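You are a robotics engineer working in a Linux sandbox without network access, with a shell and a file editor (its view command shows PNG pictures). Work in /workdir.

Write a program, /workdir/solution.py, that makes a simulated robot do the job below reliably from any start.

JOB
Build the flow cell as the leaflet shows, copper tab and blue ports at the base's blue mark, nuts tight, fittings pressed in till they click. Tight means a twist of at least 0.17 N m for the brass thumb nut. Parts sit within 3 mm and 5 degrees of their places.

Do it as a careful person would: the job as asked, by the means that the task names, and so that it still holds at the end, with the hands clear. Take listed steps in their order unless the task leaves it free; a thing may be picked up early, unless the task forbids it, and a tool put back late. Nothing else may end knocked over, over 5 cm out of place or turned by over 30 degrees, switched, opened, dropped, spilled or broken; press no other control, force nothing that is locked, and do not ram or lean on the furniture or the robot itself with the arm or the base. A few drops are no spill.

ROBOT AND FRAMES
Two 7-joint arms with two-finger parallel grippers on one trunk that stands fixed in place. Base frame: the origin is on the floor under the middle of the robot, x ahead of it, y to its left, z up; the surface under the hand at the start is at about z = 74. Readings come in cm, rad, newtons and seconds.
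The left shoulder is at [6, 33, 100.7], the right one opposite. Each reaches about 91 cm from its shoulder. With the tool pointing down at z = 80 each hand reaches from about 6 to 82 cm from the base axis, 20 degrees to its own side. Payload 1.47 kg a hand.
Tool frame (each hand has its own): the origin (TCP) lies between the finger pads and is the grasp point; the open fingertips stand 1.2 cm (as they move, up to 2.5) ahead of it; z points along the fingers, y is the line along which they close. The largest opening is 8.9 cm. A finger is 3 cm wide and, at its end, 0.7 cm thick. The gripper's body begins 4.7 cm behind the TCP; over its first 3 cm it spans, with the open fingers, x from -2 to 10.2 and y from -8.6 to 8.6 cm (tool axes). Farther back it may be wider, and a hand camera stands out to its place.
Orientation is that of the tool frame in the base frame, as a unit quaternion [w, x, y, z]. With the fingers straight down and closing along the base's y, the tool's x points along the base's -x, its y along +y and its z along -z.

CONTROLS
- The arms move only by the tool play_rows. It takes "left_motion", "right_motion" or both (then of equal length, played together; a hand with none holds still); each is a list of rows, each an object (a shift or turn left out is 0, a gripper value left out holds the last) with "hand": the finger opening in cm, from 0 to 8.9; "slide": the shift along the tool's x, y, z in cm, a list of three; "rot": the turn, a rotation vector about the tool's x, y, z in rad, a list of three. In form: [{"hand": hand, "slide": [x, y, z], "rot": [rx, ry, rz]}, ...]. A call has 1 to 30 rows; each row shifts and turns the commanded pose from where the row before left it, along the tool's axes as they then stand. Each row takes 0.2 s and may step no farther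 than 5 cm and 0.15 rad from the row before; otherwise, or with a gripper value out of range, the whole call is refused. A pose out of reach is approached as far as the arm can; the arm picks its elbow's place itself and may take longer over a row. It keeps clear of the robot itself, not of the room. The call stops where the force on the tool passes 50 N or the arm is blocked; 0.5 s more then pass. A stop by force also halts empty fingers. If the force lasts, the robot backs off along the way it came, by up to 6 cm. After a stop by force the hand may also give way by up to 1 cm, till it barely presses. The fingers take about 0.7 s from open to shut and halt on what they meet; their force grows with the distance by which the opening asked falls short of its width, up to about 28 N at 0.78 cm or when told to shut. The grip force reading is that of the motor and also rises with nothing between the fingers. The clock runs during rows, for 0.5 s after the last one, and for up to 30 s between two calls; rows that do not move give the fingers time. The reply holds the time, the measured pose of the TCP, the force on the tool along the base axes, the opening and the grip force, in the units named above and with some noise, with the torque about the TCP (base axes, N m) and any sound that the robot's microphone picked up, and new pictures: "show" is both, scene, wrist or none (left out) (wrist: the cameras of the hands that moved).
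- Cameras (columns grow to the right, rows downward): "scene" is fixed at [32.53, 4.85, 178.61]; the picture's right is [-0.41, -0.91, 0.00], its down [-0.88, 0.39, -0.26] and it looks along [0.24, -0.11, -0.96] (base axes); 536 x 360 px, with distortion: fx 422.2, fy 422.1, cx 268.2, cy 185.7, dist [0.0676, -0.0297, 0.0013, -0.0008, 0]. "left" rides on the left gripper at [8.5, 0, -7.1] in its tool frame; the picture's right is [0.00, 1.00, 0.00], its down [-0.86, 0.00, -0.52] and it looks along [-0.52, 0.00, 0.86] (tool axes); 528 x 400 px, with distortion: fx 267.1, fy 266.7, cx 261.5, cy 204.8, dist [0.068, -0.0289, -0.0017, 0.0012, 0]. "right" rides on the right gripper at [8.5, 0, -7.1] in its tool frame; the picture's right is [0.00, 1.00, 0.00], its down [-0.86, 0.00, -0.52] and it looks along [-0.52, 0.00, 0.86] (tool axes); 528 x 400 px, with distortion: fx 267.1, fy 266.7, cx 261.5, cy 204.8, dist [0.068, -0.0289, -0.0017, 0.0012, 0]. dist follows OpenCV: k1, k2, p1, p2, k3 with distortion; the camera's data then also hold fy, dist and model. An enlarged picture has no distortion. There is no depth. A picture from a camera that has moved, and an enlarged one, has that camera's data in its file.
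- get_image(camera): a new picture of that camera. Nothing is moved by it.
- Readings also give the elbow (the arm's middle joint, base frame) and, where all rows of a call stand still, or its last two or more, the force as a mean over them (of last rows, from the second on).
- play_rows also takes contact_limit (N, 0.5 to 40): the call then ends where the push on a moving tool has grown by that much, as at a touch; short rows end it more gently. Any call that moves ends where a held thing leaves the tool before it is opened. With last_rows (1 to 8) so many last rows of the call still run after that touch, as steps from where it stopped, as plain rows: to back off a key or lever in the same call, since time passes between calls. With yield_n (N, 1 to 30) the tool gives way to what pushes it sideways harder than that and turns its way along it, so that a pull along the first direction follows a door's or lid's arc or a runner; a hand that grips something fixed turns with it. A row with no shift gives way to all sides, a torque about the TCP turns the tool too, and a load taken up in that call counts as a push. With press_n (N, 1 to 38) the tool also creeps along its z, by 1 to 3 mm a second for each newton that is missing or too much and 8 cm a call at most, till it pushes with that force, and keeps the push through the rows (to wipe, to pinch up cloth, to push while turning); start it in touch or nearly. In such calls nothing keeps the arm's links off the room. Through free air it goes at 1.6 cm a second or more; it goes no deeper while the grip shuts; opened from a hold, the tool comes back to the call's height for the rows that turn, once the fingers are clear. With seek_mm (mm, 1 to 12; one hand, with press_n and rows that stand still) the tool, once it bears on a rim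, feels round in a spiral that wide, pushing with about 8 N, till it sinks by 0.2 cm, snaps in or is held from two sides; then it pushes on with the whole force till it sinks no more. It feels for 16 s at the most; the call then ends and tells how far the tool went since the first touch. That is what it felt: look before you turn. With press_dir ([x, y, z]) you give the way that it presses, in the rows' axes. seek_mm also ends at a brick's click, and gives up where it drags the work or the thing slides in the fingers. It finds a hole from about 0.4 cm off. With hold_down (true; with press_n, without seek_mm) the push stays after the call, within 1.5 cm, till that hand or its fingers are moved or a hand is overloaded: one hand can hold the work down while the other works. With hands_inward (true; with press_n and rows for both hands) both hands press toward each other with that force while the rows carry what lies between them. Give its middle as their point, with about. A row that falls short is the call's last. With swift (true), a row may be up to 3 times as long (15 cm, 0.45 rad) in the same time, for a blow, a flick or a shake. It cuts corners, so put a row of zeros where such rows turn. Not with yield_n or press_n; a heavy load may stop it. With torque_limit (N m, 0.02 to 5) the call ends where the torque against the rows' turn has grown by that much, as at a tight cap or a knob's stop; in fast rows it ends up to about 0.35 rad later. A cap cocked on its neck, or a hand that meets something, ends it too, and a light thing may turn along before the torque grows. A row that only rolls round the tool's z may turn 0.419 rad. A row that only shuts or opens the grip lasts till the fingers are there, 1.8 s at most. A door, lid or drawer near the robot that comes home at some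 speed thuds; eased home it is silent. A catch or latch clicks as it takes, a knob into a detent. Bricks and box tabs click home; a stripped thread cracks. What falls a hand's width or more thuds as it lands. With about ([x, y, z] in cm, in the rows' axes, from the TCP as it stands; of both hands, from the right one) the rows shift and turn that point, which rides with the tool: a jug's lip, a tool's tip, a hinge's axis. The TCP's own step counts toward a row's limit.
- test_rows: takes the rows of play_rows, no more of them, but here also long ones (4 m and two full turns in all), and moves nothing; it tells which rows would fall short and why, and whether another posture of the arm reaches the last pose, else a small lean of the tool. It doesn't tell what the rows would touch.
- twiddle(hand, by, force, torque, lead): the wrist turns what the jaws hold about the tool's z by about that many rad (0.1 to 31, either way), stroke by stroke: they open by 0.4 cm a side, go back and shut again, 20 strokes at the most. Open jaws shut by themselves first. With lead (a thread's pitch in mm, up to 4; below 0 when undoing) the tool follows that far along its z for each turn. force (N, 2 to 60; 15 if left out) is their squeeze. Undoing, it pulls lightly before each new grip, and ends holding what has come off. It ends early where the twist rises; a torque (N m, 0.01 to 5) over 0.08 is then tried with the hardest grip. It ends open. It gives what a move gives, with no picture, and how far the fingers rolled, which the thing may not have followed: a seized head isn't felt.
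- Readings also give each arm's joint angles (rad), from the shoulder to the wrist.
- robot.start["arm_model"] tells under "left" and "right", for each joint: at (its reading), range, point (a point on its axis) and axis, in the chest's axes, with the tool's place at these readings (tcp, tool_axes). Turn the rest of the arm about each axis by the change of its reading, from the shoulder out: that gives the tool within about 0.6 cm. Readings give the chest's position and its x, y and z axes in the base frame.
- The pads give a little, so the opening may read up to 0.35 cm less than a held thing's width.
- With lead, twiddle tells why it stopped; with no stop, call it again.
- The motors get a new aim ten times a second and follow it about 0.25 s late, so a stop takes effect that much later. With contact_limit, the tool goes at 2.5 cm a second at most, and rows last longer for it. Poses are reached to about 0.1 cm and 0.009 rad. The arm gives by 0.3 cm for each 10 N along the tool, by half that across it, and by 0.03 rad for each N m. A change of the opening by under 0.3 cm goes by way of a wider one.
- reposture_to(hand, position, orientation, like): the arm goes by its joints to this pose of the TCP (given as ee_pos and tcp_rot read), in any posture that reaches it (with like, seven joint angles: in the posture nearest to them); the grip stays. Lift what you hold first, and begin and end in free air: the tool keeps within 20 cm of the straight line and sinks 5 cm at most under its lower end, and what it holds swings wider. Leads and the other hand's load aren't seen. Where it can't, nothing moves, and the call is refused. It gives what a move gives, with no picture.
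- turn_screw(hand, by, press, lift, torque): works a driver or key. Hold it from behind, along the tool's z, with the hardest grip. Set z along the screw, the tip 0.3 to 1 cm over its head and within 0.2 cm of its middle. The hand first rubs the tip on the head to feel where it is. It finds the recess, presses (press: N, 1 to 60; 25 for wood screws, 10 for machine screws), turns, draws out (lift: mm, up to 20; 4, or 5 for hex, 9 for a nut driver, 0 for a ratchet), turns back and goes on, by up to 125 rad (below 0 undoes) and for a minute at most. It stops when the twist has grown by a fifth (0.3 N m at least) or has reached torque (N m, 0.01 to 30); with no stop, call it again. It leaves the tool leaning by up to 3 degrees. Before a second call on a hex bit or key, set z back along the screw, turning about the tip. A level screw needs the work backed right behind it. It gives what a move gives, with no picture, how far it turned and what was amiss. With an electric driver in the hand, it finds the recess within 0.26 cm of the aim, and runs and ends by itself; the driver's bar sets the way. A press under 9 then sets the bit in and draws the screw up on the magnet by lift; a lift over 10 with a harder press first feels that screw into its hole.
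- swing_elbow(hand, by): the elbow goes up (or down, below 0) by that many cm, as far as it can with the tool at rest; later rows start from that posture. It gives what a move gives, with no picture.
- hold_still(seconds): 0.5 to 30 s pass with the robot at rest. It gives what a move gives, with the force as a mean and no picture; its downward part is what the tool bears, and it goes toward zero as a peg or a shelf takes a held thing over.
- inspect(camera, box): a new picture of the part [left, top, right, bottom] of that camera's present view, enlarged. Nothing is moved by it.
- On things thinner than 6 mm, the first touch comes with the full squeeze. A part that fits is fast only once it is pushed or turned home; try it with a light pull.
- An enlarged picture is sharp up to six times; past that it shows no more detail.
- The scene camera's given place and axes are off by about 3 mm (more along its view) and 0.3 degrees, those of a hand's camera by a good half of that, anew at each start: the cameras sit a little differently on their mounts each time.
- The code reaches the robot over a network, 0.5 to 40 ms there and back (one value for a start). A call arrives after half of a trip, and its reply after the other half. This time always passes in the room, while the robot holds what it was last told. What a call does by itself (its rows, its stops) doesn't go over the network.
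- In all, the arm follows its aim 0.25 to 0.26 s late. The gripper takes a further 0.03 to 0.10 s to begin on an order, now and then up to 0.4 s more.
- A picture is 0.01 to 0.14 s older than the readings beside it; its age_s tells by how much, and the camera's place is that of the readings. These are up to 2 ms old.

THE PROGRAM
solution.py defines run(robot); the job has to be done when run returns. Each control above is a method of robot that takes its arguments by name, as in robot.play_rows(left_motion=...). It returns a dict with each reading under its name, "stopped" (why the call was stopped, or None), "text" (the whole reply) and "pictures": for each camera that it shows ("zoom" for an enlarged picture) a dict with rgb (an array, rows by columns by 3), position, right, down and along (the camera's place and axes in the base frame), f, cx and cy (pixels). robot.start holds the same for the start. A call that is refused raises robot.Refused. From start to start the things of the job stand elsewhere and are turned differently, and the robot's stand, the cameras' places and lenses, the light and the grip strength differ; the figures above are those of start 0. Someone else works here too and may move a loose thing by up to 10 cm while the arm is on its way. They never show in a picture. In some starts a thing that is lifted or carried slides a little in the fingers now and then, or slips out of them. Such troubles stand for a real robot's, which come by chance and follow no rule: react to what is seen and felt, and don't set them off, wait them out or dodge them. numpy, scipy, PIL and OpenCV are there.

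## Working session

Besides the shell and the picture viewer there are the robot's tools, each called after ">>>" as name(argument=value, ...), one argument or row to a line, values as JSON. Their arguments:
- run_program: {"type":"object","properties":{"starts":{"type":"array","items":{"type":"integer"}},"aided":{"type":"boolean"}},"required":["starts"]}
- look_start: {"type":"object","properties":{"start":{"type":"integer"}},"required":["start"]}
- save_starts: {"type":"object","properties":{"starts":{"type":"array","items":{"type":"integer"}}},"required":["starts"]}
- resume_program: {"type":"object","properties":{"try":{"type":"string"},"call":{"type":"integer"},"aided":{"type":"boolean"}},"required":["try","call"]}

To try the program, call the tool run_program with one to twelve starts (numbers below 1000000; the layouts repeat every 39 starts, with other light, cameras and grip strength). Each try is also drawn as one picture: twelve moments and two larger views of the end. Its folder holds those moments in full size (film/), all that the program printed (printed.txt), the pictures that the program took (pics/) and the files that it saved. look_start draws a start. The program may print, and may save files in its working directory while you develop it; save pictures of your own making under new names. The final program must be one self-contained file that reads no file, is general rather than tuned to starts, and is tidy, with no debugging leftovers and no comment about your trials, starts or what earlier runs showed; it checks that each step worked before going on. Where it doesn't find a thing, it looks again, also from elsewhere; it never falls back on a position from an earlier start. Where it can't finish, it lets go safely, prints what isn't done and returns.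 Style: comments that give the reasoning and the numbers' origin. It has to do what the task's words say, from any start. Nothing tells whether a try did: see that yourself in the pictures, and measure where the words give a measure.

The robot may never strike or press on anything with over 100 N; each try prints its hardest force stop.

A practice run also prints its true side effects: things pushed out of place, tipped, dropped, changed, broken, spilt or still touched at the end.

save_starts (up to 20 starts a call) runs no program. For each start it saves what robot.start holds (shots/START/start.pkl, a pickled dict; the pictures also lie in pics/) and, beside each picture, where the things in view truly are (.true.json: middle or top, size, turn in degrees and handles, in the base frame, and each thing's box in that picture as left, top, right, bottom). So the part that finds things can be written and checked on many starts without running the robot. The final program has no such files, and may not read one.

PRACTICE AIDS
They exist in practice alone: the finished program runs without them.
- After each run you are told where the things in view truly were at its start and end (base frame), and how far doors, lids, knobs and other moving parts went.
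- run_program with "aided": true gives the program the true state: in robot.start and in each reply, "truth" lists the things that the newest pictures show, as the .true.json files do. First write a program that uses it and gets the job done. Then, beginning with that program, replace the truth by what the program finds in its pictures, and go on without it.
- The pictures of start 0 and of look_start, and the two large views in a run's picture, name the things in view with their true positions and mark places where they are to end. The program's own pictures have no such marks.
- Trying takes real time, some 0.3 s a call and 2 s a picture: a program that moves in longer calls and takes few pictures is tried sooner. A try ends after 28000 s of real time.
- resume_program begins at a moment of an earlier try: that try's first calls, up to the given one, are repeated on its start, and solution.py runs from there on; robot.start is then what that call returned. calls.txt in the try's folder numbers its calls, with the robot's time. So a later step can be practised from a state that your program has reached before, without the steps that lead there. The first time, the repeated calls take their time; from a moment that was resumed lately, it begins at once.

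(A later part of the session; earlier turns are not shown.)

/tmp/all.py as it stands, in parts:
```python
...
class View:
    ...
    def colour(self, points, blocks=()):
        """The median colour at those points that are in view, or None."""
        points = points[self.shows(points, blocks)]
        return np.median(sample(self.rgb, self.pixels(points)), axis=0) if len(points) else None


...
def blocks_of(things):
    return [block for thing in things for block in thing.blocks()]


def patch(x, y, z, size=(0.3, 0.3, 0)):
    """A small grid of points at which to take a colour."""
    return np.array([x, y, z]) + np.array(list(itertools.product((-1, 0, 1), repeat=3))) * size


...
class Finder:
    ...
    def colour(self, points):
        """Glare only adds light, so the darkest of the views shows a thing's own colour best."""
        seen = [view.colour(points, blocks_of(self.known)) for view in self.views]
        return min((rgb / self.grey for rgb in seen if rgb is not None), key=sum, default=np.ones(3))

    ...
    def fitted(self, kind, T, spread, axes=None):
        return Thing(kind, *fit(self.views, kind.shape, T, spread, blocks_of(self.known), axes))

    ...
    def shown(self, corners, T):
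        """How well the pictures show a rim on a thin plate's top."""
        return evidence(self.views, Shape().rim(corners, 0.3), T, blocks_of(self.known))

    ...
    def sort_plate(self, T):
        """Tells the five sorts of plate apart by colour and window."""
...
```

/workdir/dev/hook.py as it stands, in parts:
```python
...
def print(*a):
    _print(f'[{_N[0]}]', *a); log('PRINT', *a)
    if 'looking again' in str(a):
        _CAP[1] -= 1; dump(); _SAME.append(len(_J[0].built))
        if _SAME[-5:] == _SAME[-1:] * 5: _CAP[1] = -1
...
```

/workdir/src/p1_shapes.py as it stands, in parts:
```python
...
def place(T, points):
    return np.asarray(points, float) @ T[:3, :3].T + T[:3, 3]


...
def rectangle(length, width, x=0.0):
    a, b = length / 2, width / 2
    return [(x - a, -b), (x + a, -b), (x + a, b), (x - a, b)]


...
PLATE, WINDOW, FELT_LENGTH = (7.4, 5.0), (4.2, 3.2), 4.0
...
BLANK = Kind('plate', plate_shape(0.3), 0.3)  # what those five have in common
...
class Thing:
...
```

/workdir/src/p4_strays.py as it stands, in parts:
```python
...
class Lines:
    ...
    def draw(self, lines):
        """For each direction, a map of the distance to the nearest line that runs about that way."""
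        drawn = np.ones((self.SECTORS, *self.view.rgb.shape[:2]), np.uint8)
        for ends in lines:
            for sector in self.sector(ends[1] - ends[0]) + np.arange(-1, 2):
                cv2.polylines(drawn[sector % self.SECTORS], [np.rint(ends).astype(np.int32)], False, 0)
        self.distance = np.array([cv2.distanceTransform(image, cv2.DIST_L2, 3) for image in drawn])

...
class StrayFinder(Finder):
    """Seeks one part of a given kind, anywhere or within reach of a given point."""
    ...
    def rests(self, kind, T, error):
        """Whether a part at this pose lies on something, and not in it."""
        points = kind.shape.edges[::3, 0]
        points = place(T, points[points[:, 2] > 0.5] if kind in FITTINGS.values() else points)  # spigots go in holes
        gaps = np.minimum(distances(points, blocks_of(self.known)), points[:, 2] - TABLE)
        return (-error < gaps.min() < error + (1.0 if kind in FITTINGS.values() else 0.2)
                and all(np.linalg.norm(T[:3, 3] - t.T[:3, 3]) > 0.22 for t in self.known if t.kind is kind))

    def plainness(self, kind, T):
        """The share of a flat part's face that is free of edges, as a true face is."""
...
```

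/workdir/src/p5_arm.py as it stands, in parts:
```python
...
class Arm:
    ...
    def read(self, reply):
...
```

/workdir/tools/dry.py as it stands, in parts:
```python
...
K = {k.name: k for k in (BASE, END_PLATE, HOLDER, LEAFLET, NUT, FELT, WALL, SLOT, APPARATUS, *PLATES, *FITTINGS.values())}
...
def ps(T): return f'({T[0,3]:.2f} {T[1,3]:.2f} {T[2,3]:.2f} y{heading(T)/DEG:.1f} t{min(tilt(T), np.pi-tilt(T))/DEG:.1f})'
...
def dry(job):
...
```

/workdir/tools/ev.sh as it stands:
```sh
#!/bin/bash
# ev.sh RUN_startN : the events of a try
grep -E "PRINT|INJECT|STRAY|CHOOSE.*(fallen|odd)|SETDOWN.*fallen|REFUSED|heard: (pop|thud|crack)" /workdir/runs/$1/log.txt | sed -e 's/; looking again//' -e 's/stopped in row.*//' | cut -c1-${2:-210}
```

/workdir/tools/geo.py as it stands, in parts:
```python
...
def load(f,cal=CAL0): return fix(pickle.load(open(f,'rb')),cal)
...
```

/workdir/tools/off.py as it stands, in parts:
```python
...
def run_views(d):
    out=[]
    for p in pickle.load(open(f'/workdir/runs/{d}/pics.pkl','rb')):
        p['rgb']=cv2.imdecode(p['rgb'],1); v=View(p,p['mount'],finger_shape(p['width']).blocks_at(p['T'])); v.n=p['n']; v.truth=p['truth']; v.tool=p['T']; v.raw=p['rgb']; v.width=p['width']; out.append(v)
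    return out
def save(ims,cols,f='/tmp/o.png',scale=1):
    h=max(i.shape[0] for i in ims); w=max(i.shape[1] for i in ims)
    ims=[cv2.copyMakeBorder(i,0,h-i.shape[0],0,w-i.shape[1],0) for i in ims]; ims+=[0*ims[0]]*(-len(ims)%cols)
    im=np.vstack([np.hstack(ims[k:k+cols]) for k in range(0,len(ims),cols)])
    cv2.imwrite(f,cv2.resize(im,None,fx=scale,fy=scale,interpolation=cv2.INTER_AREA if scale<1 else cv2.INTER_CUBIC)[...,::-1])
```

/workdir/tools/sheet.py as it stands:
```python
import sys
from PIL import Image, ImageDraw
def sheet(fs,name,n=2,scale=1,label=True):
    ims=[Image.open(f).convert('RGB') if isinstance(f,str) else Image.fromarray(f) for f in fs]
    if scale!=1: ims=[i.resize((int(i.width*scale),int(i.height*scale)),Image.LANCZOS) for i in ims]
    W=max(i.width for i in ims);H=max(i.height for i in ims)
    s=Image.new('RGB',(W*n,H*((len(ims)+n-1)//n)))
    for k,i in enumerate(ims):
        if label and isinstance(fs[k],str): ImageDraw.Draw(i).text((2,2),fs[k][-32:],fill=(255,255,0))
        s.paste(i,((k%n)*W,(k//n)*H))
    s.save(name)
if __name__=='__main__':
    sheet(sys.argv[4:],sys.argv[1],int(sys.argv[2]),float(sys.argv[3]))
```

```bash
cd /workdir; for s in 3 4 6 9 12 8 10; do echo "== $s"; tools/ev.sh 025_start$s 190 | grep -v REFUSED; done
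```

```text
== 3
[34 81s] INJECT copper cathode play_rows [52.17 19.93 78.74]
[36 83s] PRINT the copper cathode is no longer in the right hand
[68 157s] STRAY copper cathode [52.32 19.97 75.5 ] 3 14 cpu 20 ('(52.34 19.94 75.53 y-5.6 t0.1) T0', '0.82', 'truth d [-1.24  0.06 -0.08] yaw 174.0 tilt 0')
[68 157s] CHOOSE copper cathode (52.34 19.94 75.50 y-5.6 t0.0) fallen right (52.21 19.95 77.55 y-5.6 t4.0) w5.0  direct cpu 0.6
[98 224s] INJECT gasket play_rows [ 51.93 -13.27  86.24]
[100 226s] PRINT the gasket is no longer in the right hand
[132 301s] STRAY gasket [ 51.88 -13.26  84.2 ] 70 14 cpu 48 ('(51.90 -13.22 76.29 y10.4 t0.4) T0', '0.68', 'truth d [-0.    0.02 -0.04] yaw -169.0 tilt 0')
[161 377s] PRINT the felt pad has slid in the fingers
[164 382s] INJECT felt pad play_rows [40.07 -3.86 90.03]
[165 383s]     play r 2  [40.15, -3.97, 88.66] w 3.59 F [0.1, -0.6, -0.3] q3 0.2 q7 -0.1 heard: thud
[166 384s] PRINT the felt pad is no longer in the right hand
[199 461s] STRAY felt pad [42.09 -2.92 74.  ] 3 14 cpu 20 ('(42.15 -2.97 74.06 y110.0 t0.5) T1', '0.78', 'truth d [-0.05 -0.04 -0.06] yaw 110.0 tilt 0')
[199 461s] CHOOSE felt pad (42.15 -2.96 74.00 y110.0 t0.0) fallen right (42.15 -2.96 76.94 y110.0 t0.0) w3.0  direct cpu 0.2
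[319 702s]   SETDOWN (51.56 11.97 75.50 y174.5 t0.0) fallen
[333 723s] STRAY gasket [51.56 11.97 75.5 ] 6 4 cpu 5 ('(51.89 12.13 75.50 y-5.3 t0.4) T0', '0.70', 'truth d [ 0.01 -0.04 -0.05] yaw -5.0 tilt 0')
[333 723s] CHOOSE gasket (51.89 12.14 75.50 y-5.3 t0.0) fallen right (51.89 12.14 77.45 y-5.3 t0.0) w5.0  direct cpu 0.2
[398 830s] INJECT gasket reposture_to [70.21  7.77 90.11]
[399 831s]     play l 4  [64.95, 4.92, 90.07] w 5.59 F [-0.4, 0.2, -0.5] q3 0.0 q7 0.4 heard: thud
[400 832s] PRINT the gasket is no longer in the left hand
[430 910s] STRAY gasket [69.79  7.74 75.5 ] 3 13 cpu 18 ('(69.79 7.74 75.51 y171.6 t0.6) T1', '0.60', 'truth d [-0.09 -0.04 -0.06] yaw -8.0 tilt 0')
[430 910s] CHOOSE gasket (69.79 7.74 75.50 y171.6 t0.0) fallen right (71.60 7.47 78.21 y-8.4 t24.0) w5.0 odd via (61.15 2.95 75.50 y174.4 t0.0) cpu 23.8
[477 1014s] INJECT titanium anode play_rows [61.16  3.01 90.03]
[478 1015s]     play l 2  [61.15, 2.96, 88.28] w 5.6 F [0.2, -0.4, 0.2] q3 0.0 q7 0.4 heard: thud
[479 1016s] PRINT the titanium anode is no longer in the left hand
[511 1090s] STRAY titanium anode [61.36  2.93 75.5 ] 3 14 cpu 18 ('(61.38 2.92 75.53 y-9.6 t0.2) T0', '0.73', 'truth d [ 1.12 -0.22 -0.08] yaw -10.0 tilt 0')
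[511 1090s] CHOOSE titanium anode (61.38 2.92 75.50 y-9.6 t0.0) fallen right (61.38 2.92 77.45 y-9.6 t0.0) w5.0  direct cpu 0.2
[812 2206s]     play r 1  [52.58, -11.81, 84.33] w 1.68 F [-0.2, 0.3, 0.3] q3 -0.0 q7 0.3 heard: pop
[837 2259s] PRINT the blue fitting has slid in the fingers
[846 2288s]   SETDOWN (44.00 -24.00 74.00 y15.0 t0.0) fallen
[875 2338s] STRAY blue fitting [ 44.31 -23.89  74.  ] 3 14 cpu 9 ('(44.33 -23.94 74.05 y0.0 t0.2) T0', '0.66', None)
[875 2338s] CHOOSE blue fitting (44.32 -23.94 74.00 y0.0 t0.0) fallen right (44.32 -23.94 78.30 y15.0 t0.0) w1.3  direct cpu 2.0
[950 2463s] PRINT The cell is built.
[950 2463s] PRINT sim 2463 s, real 4698 s, cpu 550 s
== 4
[75 149s] INJECT felt pad reposture_to [ 58.65 -22.34  89.92]
[77 152s] PRINT the felt pad is no longer in the right hand
[108 224s] STRAY felt pad [ 58.61 -20.97  74.  ] 3 14 cpu 20 ('(58.63 -20.98 74.09 y-166.1 t1.3) T1', '0.82', 'truth d [ 0.07  0.07 -0.09] yaw 14.0 tilt 0')
[108 224s] CHOOSE felt pad (58.63 -20.97 74.00 y-166.1 t0.0) fallen right (58.63 -20.97 76.94 y13.9 t0.0) w3.0  direct cpu 0.2
[201 400s]   SETDOWN (52.32 19.47 75.50 y-0.0 t0.0) fallen
[211 417s] STRAY gasket [52.32 19.47 75.5 ] 6 4 cpu 5 ('(52.37 19.21 75.53 y0.2 t0.1) T0', '0.72', 'truth d [ 0.13  0.09 -0.08] yaw 0.0 tilt 0')
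[211 417s] CHOOSE gasket (52.37 19.21 75.50 y0.2 t0.0) fallen right (52.37 19.21 77.45 y0.2 t0.0) w5.0  direct cpu 0.2
[237 464s] INJECT flow frame play_rows [73.1   3.5  79.34]
[239 467s] PRINT the flow frame is no longer in the right hand
[265 531s] STRAY flow frame [73.12  3.44 75.5 ] 3 11 cpu 13 ('(73.15 3.41 75.45 y-0.1 t0.1) T0', '0.80', 'truth d [ 0.05 -0.01  0.05] yaw 0.0 tilt 0')
[265 531s] CHOOSE flow frame (73.15 3.41 75.50 y-0.1 t0.0) fallen right (73.23 3.41 78.24 y-0.1 t24.0) w5.0  via (62.70 3.43 75.50 y-0.1 t0.0) cpu 1.7
[351 687s] INJECT titanium anode play_rows [62.65  3.19 83.61]
[353 691s] PRINT the titanium anode is no longer in the left hand
[386 765s] STRAY titanium anode [62.78  3.16 75.5 ] 3 14 cpu 22 ('(62.79 3.15 75.52 y1.7 t0.4) T0', '0.75', 'truth d [ 1.31  0.15 -0.07] yaw 2.0 tilt 0')
[386 765s] CHOOSE titanium anode (62.79 3.15 75.50 y1.7 t0.0) fallen right (62.79 3.15 77.45 y1.7 t0.0) w5.0  direct cpu 0.2
[402 810s] PRINT the titanium anode is no longer in the right hand
[434 887s] STRAY titanium anode [52.71  3.9  74.  ] 3 14 cpu 18 ('(52.85 3.92 74.39 y-89.9 t3.9) T4', '0.34', 'truth d [  3.16 -13.11   4.96] yaw -89.0 tilt 0')
[434 887s] PRINT there is no room to grasp the titanium anode
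[462 988s] STRAY titanium anode [68.12  3.86 74.  ] 3 14 cpu 12 None
[470 1014s] STRAY titanium anode [52.85  3.92 74.39] 3 14 cpu 17 ('(52.85 3.93 74.39 y-89.9 t4.2) T4', '0.34', 'truth d [  3.16 -13.13   4.96] yaw -89.0 tilt 0')
[470 1014s] PRINT there is no room to grasp the titanium anode
[498 1113s] STRAY titanium anode [57.73  3.88 74.  ] 3 14 cpu 16 None
[506 1142s] STRAY titanium anode [52.85  3.93 74.39] 3 14 cpu 18 ('(52.85 3.93 74.38 y-89.9 t4.0) T4', '0.36', 'truth d [  3.16 -13.13   4.97] yaw -89.0 tilt 0')
[506 1142s] PRINT there is no room to grasp the titanium anode
[506 1142s] PRINT sim 1142 s, real 2139 s, cpu 497 s
== 6
[40 94s] PRINT the base is not where it was
    wrapm(Job, 'set_down', lambda s, r, dt, *a, **k: log('  SETDOWN', ps(r.T), 'fallen' * r.fallen))
[227 438s] PRINT sim 438 s, real 883 s, cpu 98 s
== 9
[95 177s]     repo r 0  [55.8, -8.86, 90.0] w 4.21 F [-0.2, -0.9, -0.2] q3 0.0 q7 -0.3 heard: thud stopped (right hand): the held thing left the tool; the commanded pose is now the measured 
[95 177s] PRINT the flow frame is no longer in the right hand
[126 252s] STRAY flow frame [55.15  2.98 75.5 ] 3 14 cpu 21 ('(55.14 3.15 75.02 y-158.2 t19.3) T19', '0.68', 'truth d [0.02 0.08 0.01] yaw -158.0 tilt 19')
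[126 252s] CHOOSE flow frame (55.14 3.15 75.02 y-158.2 t19.3) fallen right (52.21 0.93 77.67 y4.5 t48.1) w5.0 odd via (52.31 6.51 75.50 y178.6 t0.0) cpu 11.5
[145 311s]   SETDOWN (52.31 6.51 75.50 y178.6 t0.0) fallen
[154 326s] STRAY flow frame [52.31  6.51 75.5 ] 6 4 cpu 5 ('(52.21 6.53 75.53 y-0.8 t0.1) T0', '0.85', 'truth d [ 0.09  0.07 -0.03] yaw 179.0 tilt 0')
[154 326s] CHOOSE flow frame (52.21 6.53 75.50 y-0.8 t0.0) fallen right (52.21 6.53 77.83 y-0.8 t0.0) w5.0  direct cpu 0.2
    wrapm(Job, 'set_down', lambda s, r, dt, *a, **k: log('  SETDOWN', ps(r.T), 'fallen' * r.fallen))
[209 421s] PRINT sim 421 s, real 916 s, cpu 124 s
== 12
[72 136s] PRINT the fingers closed to 2.19 cm on the felt pad
[104 209s] STRAY felt pad [ 46.6  -36.58  74.  ] 3 14 cpu 18 ('(46.61 -36.66 74.06 y45.1 t1.2) T1', '0.78', 'truth d [-0.01  0.05 -0.06] yaw 45.0 tilt 0')
[104 209s] CHOOSE felt pad (46.61 -36.65 74.00 y45.1 t0.0) fallen right (46.61 -36.65 76.94 y45.1 t0.0) w3.0  direct cpu 0.1
[290 519s] PRINT the end plate is no longer in the right hand
[322 583s] STRAY end plate [ 44.83 -23.77  74.  ] 3 14 cpu 35 ('(44.81 -23.76 74.07 y-72.1 t0.0) T0', '0.83', 'truth d [-0.01  0.06 -0.07] yaw -72.0 tilt 0')
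[322 583s] CHOOSE end plate (44.81 -23.76 74.00 y-72.1 t0.0) fallen right (44.81 -23.76 76.40 y-72.1 t0.0) w5.4  direct cpu 0.1
[484 1160s]     play r 8  [63.88, -40.02, 89.99] w 1.37 F [-0.4, 0.0, -0.1] q3 0.0 q7 -0.1 heard: thud
[484 1160s] PRINT the thumb nut is no longer in the right hand
[515 1211s] STRAY thumb nut [ 64.13 -40.12  74.  ] 3 14 cpu 11 ('(64.13 -40.13 74.04 y121.1 t2.6) T3', '0.74', 'truth d [-0.11  0.1  -0.04] yaw 76.0 tilt 0')
[515 1211s] CHOOSE thumb nut (64.10 -40.09 74.00 y121.1 t0.0) fallen right (64.10 -40.09 76.80 y-13.9 t0.0) w2.5  direct cpu 1.5
[523 1236s] PRINT the thumb nut is no longer in the right hand
[554 1291s] STRAY thumb nut [ 64.25 -35.2   74.  ] 3 14 cpu 12 ('(64.19 -35.22 75.64 y180.0 t0.5) T179', '0.77', 'truth d [-0.09  0.03 -0.04] yaw -78.0 tilt 180')
[554 1291s] PRINT there is no room to grasp the thumb nut
[582 1369s] STRAY thumb nut [ 64.25 -35.24  74.  ] 3 14 cpu 11 ('(64.21 -35.22 75.65 y-179.9 t0.2) T180', '0.76', 'truth d [-0.11  0.02 -0.05] yaw -78.0 tilt 180')
[582 1369s] PRINT there is no room to grasp the thumb nut
[610 1447s] STRAY thumb nut [ 64.22 -35.23  74.  ] 3 14 cpu 11 ('(64.21 -35.22 75.65 y180.0 t0.6) T179', '0.78', 'truth d [-0.1   0.03 -0.05] yaw -78.0 tilt 180')
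[610 1447s] PRINT there is no room to grasp the thumb nut
[610 1447s] PRINT sim 1447 s, real 3013 s, cpu 543 s
== 8
[332 580s] INJECT thumb nut play_rows [ 47.72 -32.41  78.02]
[334 582s] PRINT the thumb nut is no longer in the right hand
[366 645s] STRAY thumb nut [ 47.75 -32.36  74.  ] 3 14 cpu 12 ('(47.76 -32.41 74.04 y-119.3 t2.4) T2', '0.77', 'truth d [ 0.04 -0.12 -0.04] yaw 62.0 tilt 0')
[366 645s] CHOOSE thumb nut (47.76 -32.37 74.00 y-119.3 t0.0) fallen right (47.76 -32.37 76.80 y0.7 t0.0) w2.5  direct cpu 1.6
[408 815s] INJECT thumb nut play_rows [ 52.13 -21.77  78.12]
[410 818s] PRINT the thumb nut is no longer in the right hand
[441 875s] STRAY thumb nut [ 50.17 -15.81  75.22] 3 14 cpu 13 ('(50.20 -15.78 75.33 y-178.7 t89.7) T90', '0.65', 'truth d [ 0.08 -0.15 -0.02] yaw 15.0 tilt 90')
[441 875s] CHOOSE thumb nut (50.20 -15.78 75.33 y-178.7 t89.7) fallen right (50.77 -17.83 76.86 y105.4 t55.0) w2.5  via (52.00 -16.00 74.00 y0.0 t0.0) cpu 3.1
[457 924s]   SETDOWN (52.00 -16.00 74.00 y135.0 t0.0) fallen
[466 939s] STRAY thumb nut [ 52. -16.  74.] 6 4 cpu 5 ('(50.84 -15.54 75.32 y-52.4 t89.7) T90', '0.74', 'truth d [ 0.02 -0.14 -0.03] yaw -135.0 tilt 90')
[466 939s] CHOOSE thumb nut (50.84 -15.54 75.32 y-52.4 t89.7) fallen right (49.36 -14.00 76.87 y-46.1 t55.0) w2.5  via (52.00 -16.00 74.00 y0.0 t0.0) cpu 3.6
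[484 980s]   SETDOWN (52.00 -16.00 74.00 y-45.0 t0.0) fallen
[493 995s] STRAY thumb nut [ 52. -16.  74.] 6 4 cpu 4 ('(51.84 -16.07 74.05 y120.7 t3.2) T3', '0.76', 'truth d [-0.01 -0.07 -0.04] yaw -86.0 tilt 0')
[493 995s] CHOOSE thumb nut (51.80 -16.02 74.00 y120.7 t0.0) fallen right (51.80 -16.02 76.80 y15.7 t0.0) w2.5  direct cpu 1.8
[549 1174s] PRINT the thumb nut has slid in the fingers
[558 1200s]   SETDOWN (56.00 -4.00 74.00 y0.0 t0.0) fallen
[587 1253s] STRAY thumb nut [55.53 -4.41 74.  ] 3 14 cpu 12 ('(55.57 -4.37 74.05 y0.2 t0.9) T1', '0.75', 'truth d [ 0.04 -0.14 -0.05] yaw 18.0 tilt 0')
[587 1253s] CHOOSE thumb nut (55.56 -4.36 74.00 y0.2 t0.0) fallen right (55.56 -4.36 76.80 y90.2 t0.0) w2.5  direct cpu 1.9
[596 1284s] INJECT thumb nut play_rows [60.12 -9.93 90.  ]
[597 1285s]     play r 3  [60.05, -10.03, 87.07] w 3.07 F [0.2, 0.7, 0.0] q3 -0.0 q7 0.0 heard: thud
[598 1286s] PRINT the thumb nut is no longer in the right hand
[629 1343s] STRAY thumb nut [ 51.27 -19.72  74.  ] 3 14 cpu 12 ('(51.26 -19.65 75.67 y-179.8 t0.5) T179', '0.78', 'truth d [ 0.04 -0.05 -0.07] yaw 3.0 tilt 180')
[629 1343s] CHOOSE thumb nut (51.26 -19.65 75.67 y-179.8 t0.5) fallen right (51.75 -19.68 77.13 y-2.2 t35.0) w2.5 odd via (52.00 -21.05 75.23 y0.0 t90.0) cpu 12.7
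[645 1397s]   SETDOWN (51.26 -19.26 75.22 y-135.0 t90.0) fallen
[654 1414s] STRAY thumb nut [ 51.26 -19.26  75.22] 6 4 cpu 4 ('(50.24 -18.73 74.03 y120.3 t2.5) T2', '0.78', 'truth d [-0.03 -0.1  -0.03] yaw 121.0 tilt 0')
[654 1414s] CHOOSE thumb nut (50.22 -18.69 74.00 y120.3 t0.0) fallen right (50.22 -18.69 76.80 y15.3 t0.0) w2.5  direct cpu 1.5
[706 1589s] INJECT thumb nut reposture_to [ 68.63 -26.01  90.64]
[707 1590s]     play r 4  [69.45, -19.97, 90.47] w 3.1 F [0.2, 0.2, 0.2] q3 -0.1 q7 0.1 heard: thud
[708 1591s] PRINT the thumb nut is no longer in the right hand
[739 1656s] STRAY thumb nut [ 75.6  -22.22  75.22] 3 14 cpu 20 ('(75.56 -22.26 75.31 y112.9 t89.3) T89', '0.72', 'truth d [ 0.03 -0.08 -0.02] yaw -159.0 tilt 90')
[745 1695s] STRAY red fitting [ 82.29 -36.71  75.75] 3 12 cpu 8 ('(82.86 -36.91 74.19 y-0.0 t1.5) T2', '0.75', None)
[753 1721s] STRAY blue fitting [ 74.48 -24.72  76.39] 3 14 cpu 8 ('(74.77 -24.40 74.71 y-23.5 t89.1) T89', '0.69', None)
[753 1721s] CHOOSE thumb nut (75.56 -22.26 75.31 y112.9 t89.3) fallen right (75.18 -21.28 76.70 y-68.3 t0.0) w2.5  via (60.74 -24.74 75.21 y45.0 t90.0) cpu 14.3
[769 1771s]   SETDOWN (61.05 -24.00 75.21 y-90.0 t90.0) fallen
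[778 1786s] STRAY thumb nut [ 61.05 -24.    75.21] 6 4 cpu 4 ('(61.11 -23.65 75.31 y10.5 t89.9) T90', '0.76', 'truth d [-0.01 -0.14 -0.01] yaw -90.0 tilt 90')
[778 1786s] CHOOSE thumb nut (61.11 -23.65 75.31 y10.5 t89.9) fallen right (58.98 -23.68 76.85 y0.8 t55.0) w2.5  via (60.00 -24.00 74.00 y0.0 t0.0) cpu 4.4
[799 1830s]   SETDOWN (60.00 -24.00 74.00 y75.0 t0.0) fallen
[808 1845s] STRAY thumb nut [ 60. -24.  74.] 6 4 cpu 3 ('(60.24 -23.74 74.03 y-59.7 t2.9) T3', '0.74', 'truth d [-0.01 -0.09 -0.03] yaw 91.0 tilt 0')
[808 1845s] CHOOSE thumb nut (60.20 -23.70 74.00 y-59.7 t0.0) fallen right (60.20 -23.70 76.80 y15.3 t0.0) w2.5  direct cpu 2.1
[996 2584s] CHOOSE red fitting (82.82 -36.90 74.19 y-0.0 t0.0) fallen right (82.31 -37.03 78.40 y15.0 t16.0) w1.3  via (60.00 -36.00 74.00 y0.0 t0.0) cpu 5.1
[1053 2674s] CHOOSE blue fitting (74.77 -24.40 74.71 y-23.5 t89.1) fallen right (75.41 -24.96 76.70 y138.5 t0.0) w1.3  via (61.17 -25.17 74.63 y45.0 t90.0) cpu 11.9
[1069 2718s]   SETDOWN (61.65 -24.00 74.63 y-90.0 t90.0) fallen
[1078 2733s] STRAY blue fitting [ 61.65 -24.    74.63] 6 4 cpu 3 ('(61.63 -24.01 74.61 y-132.6 t87.8) T88', '0.65', None)
[1078 2733s] CHOOSE blue fitting (61.63 -24.01 74.61 y-132.6 t87.8) fallen right (58.69 -24.01 76.80 y-0.0 t55.0) w1.3  via (60.00 -24.00 74.00 y0.0 t0.0) cpu 5.9
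[1092 2764s] INJECT blue fitting play_rows [ 62.   -24.67  89.97]
[1093 2766s]     play r 6  [62.01, -24.7, 83.04] w 1.86 F [0.0, -0.4, -0.2] q3 0.0 q7 0.3 heard: thud
[1094 2767s] PRINT the blue fitting is no longer in the right hand
[1127 2820s] STRAY blue fitting [ 59.57 -23.87  74.  ] 3 14 cpu 8 ('(59.58 -23.92 74.10 y-0.0 t0.5) T1', '0.71', None)
[1127 2820s] CHOOSE blue fitting (59.58 -23.90 74.00 y-0.0 t0.0) fallen right (59.58 -23.90 78.30 y15.0 t0.0) w1.3  direct cpu 1.8
[1152 2868s] PRINT the blue fitting does not sit in the fingers as it should
[1161 2895s]   SETDOWN (52.00 -8.00 74.00 y15.0 t0.0) fallen
[1190 2945s] STRAY blue fitting [52.03 -7.65 74.64] 3 14 cpu 8 ('(52.03 -7.62 74.69 y49.3 t89.1) T89', '0.66', None)
[1190 2945s] CHOOSE blue fitting (52.03 -7.62 74.69 y49.3 t89.1) fallen right (52.83 -7.33 76.68 y19.8 t0.0) w1.3  via (53.17 -9.17 74.63 y45.0 t90.0) cpu 14.2
[1206 2997s]   SETDOWN (53.65 -8.00 74.63 y-90.0 t90.0) fallen
[1215 3013s] STRAY blue fitting [53.65 -8.   74.63] 6 4 cpu 2 ('(53.65 -7.75 74.66 y179.6 t89.3) T89', '0.66', None)
[1215 3013s] CHOOSE blue fitting (53.65 -7.75 74.66 y179.6 t89.3) fallen right (50.71 -7.71 76.81 y-0.7 t55.0) w1.3  via (52.00 -8.00 74.00 y0.0 t0.0) cpu 3.3
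[1232 3052s]   SETDOWN (52.00 -8.00 74.00 y-45.0 t0.0) fallen
[1241 3067s] STRAY blue fitting [52. -8. 74.] 6 4 cpu 3 ('(51.90 -7.88 74.09 y0.0 t0.4) T0', '0.74', None)
[1241 3067s] CHOOSE blue fitting (51.90 -7.87 74.00 y0.0 t0.0) fallen right (51.90 -7.87 78.30 y30.0 t0.0) w1.3  direct cpu 2.1
[1272 3118s] INJECT blue fitting play_rows [67.61 -9.95 88.5 ]
[1274 3120s] PRINT the blue fitting is no longer in the right hand
[1305 3169s] PRINT sim 3169 s, real 5509 s, cpu 571 s
== 10
[92 179s] PRINT the flow frame is no longer in the right hand
[123 255s] STRAY flow frame [49.88  7.51 75.5 ] 3 14 cpu 20 ('(49.89 7.51 75.54 y-3.0 t0.0) T0', '0.76', 'truth d [ 0.01 -0.11 -0.04] yaw 177.0 tilt 0')
[123 255s] CHOOSE flow frame (49.89 7.51 75.50 y-3.0 t0.0) fallen right (49.89 7.51 77.83 y-3.0 t0.0) w5.0  direct cpu 0.2
[293 579s] PRINT the gasket is no longer in the right hand
[324 657s] STRAY gasket [63.55 -8.54 88.09] 70 14 cpu 59 ('(64.24 -9.09 80.39 y-24.8 t30.5) T31', '0.53', 'truth d [-0.02 -0.14 -0.01] yaw -25.0 tilt 30')
[324 657s] CHOOSE gasket (64.24 -9.09 80.39 y-24.8 t30.5) fallen right (64.98 -7.87 82.90 y62.6 t35.2) w7.4 odd via (60.01 6.48 75.50 y174.4 t0.0) cpu 25.4
[340 712s]   SETDOWN (60.01 6.48 75.50 y-5.6 t0.0) fallen
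[349 726s] STRAY gasket [60.01  6.48 75.5 ] 6 4 cpu 5 ('(59.98 6.45 75.53 y-5.8 t0.7) T1', '0.75', 'truth d [ 0.02 -0.05 -0.08] yaw -6.0 tilt 0')
[349 726s] CHOOSE gasket (59.98 6.45 75.50 y-5.8 t0.0) fallen right (59.98 6.45 77.45 y-5.8 t0.0) w5.0  direct cpu 0.2
[474 1022s] INJECT thumb nut play_rows [ 58.58 -10.09  85.34]
[476 1025s] PRINT injected, but still held
[486 1054s]   SETDOWN (56.00 -16.00 74.00 y0.0 t0.0) fallen
[515 1115s] STRAY thumb nut [ 56.03 -16.03  74.  ] 3 14 cpu 13 ('(56.05 -16.03 74.02 y-60.5 t1.3) T1', '0.75', 'truth d [-0.04 -0.07 -0.02] yaw 30.0 tilt 0')
[515 1115s] CHOOSE thumb nut (56.03 -16.03 74.00 y-60.5 t0.0) fallen right (56.03 -16.03 76.80 y-105.5 t0.0) w2.5  direct cpu 1.5
[521 1138s] PRINT the fingers closed to 1.67 cm on the thumb nut
[553 1204s] STRAY thumb nut [ 47.23 -14.72  74.  ] 3 14 cpu 12 ('(47.23 -14.73 74.03 y-120.0 t1.2) T1', '0.78', 'truth d [-0.03 -0.08 -0.03] yaw 29.0 tilt 0')
[553 1204s] CHOOSE thumb nut (47.23 -14.71 74.00 y-120.0 t0.0) fallen right (47.23 -14.71 76.80 y-0.0 t0.0) w2.5  direct cpu 1.9
[636 1522s] INJECT thumb nut play_rows [ 63.83 -13.44  85.36]
[638 1525s] PRINT injected, but still held
[647 1556s]   SETDOWN (56.00 -20.00 74.00 y15.0 t0.0) fallen
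[676 1620s] STRAY thumb nut [ 56.12 -19.92  74.  ] 3 14 cpu 16 ('(56.20 -19.96 74.03 y119.6 t1.8) T2', '0.71', 'truth d [ 0.01 -0.06 -0.03] yaw -169.0 tilt 0')
[676 1620s] CHOOSE thumb nut (56.18 -19.93 74.00 y119.6 t0.0) fallen right (56.18 -19.93 76.80 y14.6 t0.0) w2.5  direct cpu 2.8
[684 1652s] PRINT the thumb nut is no longer in the right hand
[715 1717s] STRAY thumb nut [ 47.93 -18.08  74.  ] 3 14 cpu 12 ('(47.96 -18.08 74.04 y120.8 t1.7) T2', '0.70', 'truth d [-0.04 -0.04 -0.04] yaw 170.0 tilt 0')
[715 1717s] CHOOSE thumb nut (47.93 -18.06 74.00 y120.8 t0.0) fallen right (47.93 -18.06 76.80 y15.8 t0.0) w2.5  direct cpu 1.7
[858 2323s] INJECT red fitting reposture_to [ 59.46 -18.04  90.22]
[859 2324s]     play r 4  [59.77, -11.92, 90.16] w 1.86 F [-0.5, -0.4, 0.5] q3 0.1 q7 0.9 heard: thud
[860 2325s] PRINT the red fitting is no longer in the right hand
[891 2385s] STRAY red fitting [ 59.57 -16.04  74.64] 3 14 cpu 9 ('(59.56 -16.03 74.64 y-80.9 t87.9) T88', '0.62', None)
[891 2385s] CHOOSE red fitting (59.56 -16.03 74.64 y-80.9 t87.9) fallen right (59.30 -18.85 77.08 y-95.2 t32.0) w1.3  via (56.00 -16.00 74.00 y0.0 t0.0) cpu 4.2
[904 2417s] PRINT the red fitting cannot be put down as it is held
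[914 2445s]   SETDOWN (50.35 -20.00 74.64 y90.0 t90.0) fallen
[943 2501s] STRAY red fitting [ 50.66 -19.83  74.64] 3 14 cpu 11 ('(50.67 -19.83 74.67 y-7.7 t89.5) T90', '0.66', None)
[943 2501s] CHOOSE red fitting (50.67 -19.83 74.67 y-7.7 t89.5) fallen right (52.32 -19.90 76.65 y-2.3 t0.0) w1.3  via (53.17 -21.17 74.63 y-135.0 t90.0) cpu 12.0
[959 2550s]   SETDOWN (50.83 -18.83 74.63 y-135.0 t90.0) fallen
[968 2565s] STRAY red fitting [ 50.83 -18.83  74.63] 6 4 cpu 3 ('(50.79 -18.73 74.65 y-45.5 t89.5) T89', '0.75', None)
[968 2565s] CHOOSE red fitting (50.79 -18.73 74.65 y-45.5 t89.5) fallen right (52.86 -20.81 76.80 y134.9 t55.0) w1.3  via (52.00 -20.00 74.00 y0.0 t0.0) cpu 3.2
[984 2604s]   SETDOWN (52.00 -20.00 74.00 y165.0 t0.0) fallen
[993 2619s] STRAY red fitting [ 52. -20.  74.] 6 4 cpu 3 ('(52.04 -19.99 74.07 y-0.0 t0.2) T0', '0.74', None)
[993 2619s] CHOOSE red fitting (52.04 -19.98 74.00 y-0.0 t0.0) fallen right (52.04 -19.98 78.30 y15.0 t0.0) w1.3  direct cpu 1.9
[1071 2747s] PRINT The cell is built.
[1071 2747s] PRINT sim 2747 s, real 4966 s, cpu 610 s
```

```bash
cd /workdir; cat tools/off.py tools/pic.py; ls runs/025_start5/pics | tail -8; cat runs/025_start5/pics/$(ls runs/025_start5/pics | grep json | tail -1) | head -c 600; free -g; tail -3 runs/025_start5/calls.txt
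```

```text
import pickle,json,glob,time,sys
sys.path.insert(0,'/workdir/tools')
for f in sorted(glob.glob('/workdir/src/p*.py')): exec(compile(open(f).read(),f,'exec'))
from sheet import sheet
np.set_printoptions(precision=3,suppress=True,linewidth=170)
def toolT(t): 
    T=np.eye(4); T[:3,3]=t[0]; T[:3,:3]=t[1]; return T
def mk(p,w=8.9,mount=np.eye(4)):
    return View(p,mount,finger_shape(p.get('width',w)).blocks_at(toolT(p['tcp'])) if 'tcp' in p else [])
def survey_views(i):
    s=[p for p in pickle.load(open(f'/workdir/data/survey{i}.pkl','rb')) if 'dist' not in p]
    tr={}
    for p in pickle.load(open(f'/workdir/data/survey{i}.pkl','rb')):
        for t in p['truth'] or []: tr[(t['name'],round(t['centre'][0]),round(t['centre'][1]))]=t
    return [mk(p) for p in s],list(tr.values())
def draw(view,things,scale=1,blocks=()):
    im=cv2.resize(np.clip(view.rgb,0,255).astype(np.uint8),None,fx=scale,fy=scale,interpolation=cv2.INTER_CUBIC)
    for shape,T in things:
        pts,_=shape.seen_from(place(inverse(T),view.eye)); w=place(T,pts); k=view.shows(w,shape.blocks_at(T)+list(blocks))
        for u in (view.pixels(w[k])+0.5)*scale-0.5: cv2.circle(im,(int(u[0]*16),int(u[1]*16)),14,(0,255,0),-1,cv2.LINE_AA,4)
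    return im
REGION=(26,100,-64,32)
def run_views(d):
    out=[]
    for p in pickle.load(open(f'/workdir/runs/{d}/pics.pkl','rb')):
        p['rgb']=cv2.imdecode(p['rgb'],1); v=View(p,p['mount'],finger_shape(p['width']).blocks_at(p['T'])); v.n=p['n']; v.truth=p['truth']; v.tool=p['T']; v.raw=p['rgb']; v.width=p['width']; out.append(v)
    return out
def save(ims,cols,f='/tmp/o.png',scale=1):
    h=max(i.shape[0] for i in ims); w=max(i.shape[1] for i in ims)
    ims=[cv2.copyMakeBorder(i,0,h-i.shape[0],0,w-i.shape[1],0) for i in ims]; ims+=[0*ims[0]]*(-len(ims)%cols)
    im=np.vstack([np.hstack(ims[k:k+cols]) for k in range(0,len(ims),cols)])
    cv2.imwrite(f,cv2.resize(im,None,fx=scale,fy=scale,interpolation=cv2.INTER_AREA if scale<1 else cv2.INTER_CUBIC)[...,::-1])
exec(open('/workdir/tools/off.py').read())
# pic.py cols scale run:n,n,n ...
ims=[]
for a in sys.argv[3:]:
    d,ns=a.split(':'); vs={v.n:v for v in run_views(d)}
    for n in ns.split(','):
        n=min(vs,key=lambda k:abs(k-int(n))); im=vs[n].raw.copy(); cv2.putText(im,f'{d[4:]} {n}',(4,18),0,0.6,(255,255,0),2); ims.append(im)
save(ims,int(sys.argv[1]),scale=float(sys.argv[2]))
357_zoom.json
357_zoom.png
359_zoom.json
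359_zoom.png
362_zoom.json
362_zoom.png
364_zoom.json
364_zoom.png
{"position": [62.47, -21.18, 96.79], "right": [-0.7078, -0.7064, -0.0017], "down": [-0.6061, 0.6061, 0.5152], "along": [-0.3629, 0.3656, -0.8571], "f": 491.3, "cx": 263.4, "cy": 158.5, "age_s": 0.028}               total        used        free      shared  buff/cache   available
Mem:               3           0           3           0           0           3
Swap:              0           0           0
321 559.4 s inspect
322 562.2 s reposture_to
323 562.2 s inspect
```

```bash
cd /workdir; cat > tools/case.py <<'E'
exec(open('/workdir/tools/dry.py').read().split("ONLY=")[0])
import resource
_V={}
def views_of(run):
    if run not in _V:
        _V.clear(); _V[run]={v.n:v for v in run_views(run)}
    return _V[run]
def cases(run): return pickle.load(open(f'/workdir/runs/{run}/cases.pkl','rb'))
def case(run,n):
    c=[c for c in cases(run) if c['n']==n][0]; V=views_of(run)
    f=StrayFinder([V[k] for k in c['views']],c['grey'],[Thing(K[a],T,s) for a,T,s in c['known']]); return f,K[c['kind']],c
def truths(run,c,word):
    V=views_of(run); out={}
    for k in c['views']:
        for t in V[k].truth or []:
            if word in t['name']: out[tuple(np.round(t['centre'],1))]=t
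    return list(out.values())
def show(f,things,idx,cols=4,scale=0.6):
    save([draw(f.views[i],[(t.kind.shape,t.T) for t in things],1,blocks_of(f.known)) for i in idx],cols,scale=scale)
def mem(): return resource.getrusage(resource.RUSAGE_SELF).ru_maxrss/1e6
E
python3 - <<'E'
exec(open('/workdir/tools/case.py').read())
ims=[]
for run in ('025_start2','025_start7'):
    f,kind,c=case(run,72); print(c['views'],c['guesses'],truths(run,c,'copper'))
    ims+=[f.views[i].raw for i in (0,1,2,3)]
    if run[-1]=='2':
        T=c['guesses'][0]; b=f.fitted(BLANK,T,[0.15,0.15,0.15,0.05,0.04,0.03]); print(ps(b.T),b.score,f.sort_plate(b.T).name, f.shown(rectangle(*WINDOW),b.T))
        corners = [patch(x, y, 0.3) for x in (-2.9, 2.9) for y in (-1.5, 1.5)]
        print([ (v.colour(place(T,np.concatenate(corners)),blocks_of(f.known))/f.grey) if v.colour(place(T,np.concatenate(corners)),blocks_of(f.known)) is not None else None for v in f.views])
        t=f.fitted(kind,T,[0.06,0.06,0.06,0.02,0.02,0.01]); print(t.score,f.plainness(kind,t.T),f.rests(kind,t.T,0.25))
save(ims,4,scale=0.7)
E
```

```text
[66, 68, 70, 72, 58, 60, 62, 64, 46, 48, 50, 52, 54, 56] [array([[ 0.953, -0.304,  0.   , 65.6  ],
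       [ 0.304,  0.953,  0.   , -9.535],
       [ 0.   ,  0.   ,  1.   , 76.   ],
       [ 0.   ,  0.   ,  0.   ,  1.   ]])] [{'name': 'copper cathode', 'centre': [64.5, -9.9, 76.1], 'size': [9.8, 5.0, 0.3], 'yaw': -162.0, 'tilt': 0, 'foot_top_z': [76.0, 76.3]}]
(65.62 -9.49 76.03 y18.3 t0.3) 0.7845573132290953 gasket 0.04416199535818287
[array([1.585, 0.908, 0.528], dtype=float32), array([1.167, 0.656, 0.367], dtype=float32), array([1.338, 0.747, 0.431], dtype=float32), array([2.003, 1.769, 1.306], dtype=float32), array([1.681, 0.98 , 0.576], dtype=float32), array([1.278, 0.7  , 0.39 ], dtype=float32), array([1.343, 0.749, 0.426], dtype=float32), array([2.003, 1.779, 1.305], dtype=float32), None, array([1.972, 1.197, 0.703], dtype=float32), array([2.   , 1.604, 1.124], dtype=float32), array([1.366, 0.773, 0.444], dtype=float32), array([1.361, 0.763, 0.441], dtype=float32), array([1.308, 0.732, 0.415], dtype=float32)]
0.7787818929686864 0.8915956151035322 True
[66, 68, 70, 72, 58, 60, 62, 64, 46, 48, 50, 52, 54, 56] [array([[ -0.804,   0.594,   0.   ,  53.185],
       [ -0.594,  -0.804,   0.   , -11.299],
       [  0.   ,   0.   ,   1.   ,  76.   ],
       [  0.   ,   0.   ,   0.   ,   1.   ]])] [{'name': 'copper cathode', 'centre': [55.6, -12.3, 78.5], 'size': [9.8, 5.0, 0.3], 'yaw': 36.0, 'tilt': 90, 'foot_top_z': [76.0, 81.0]}]
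```

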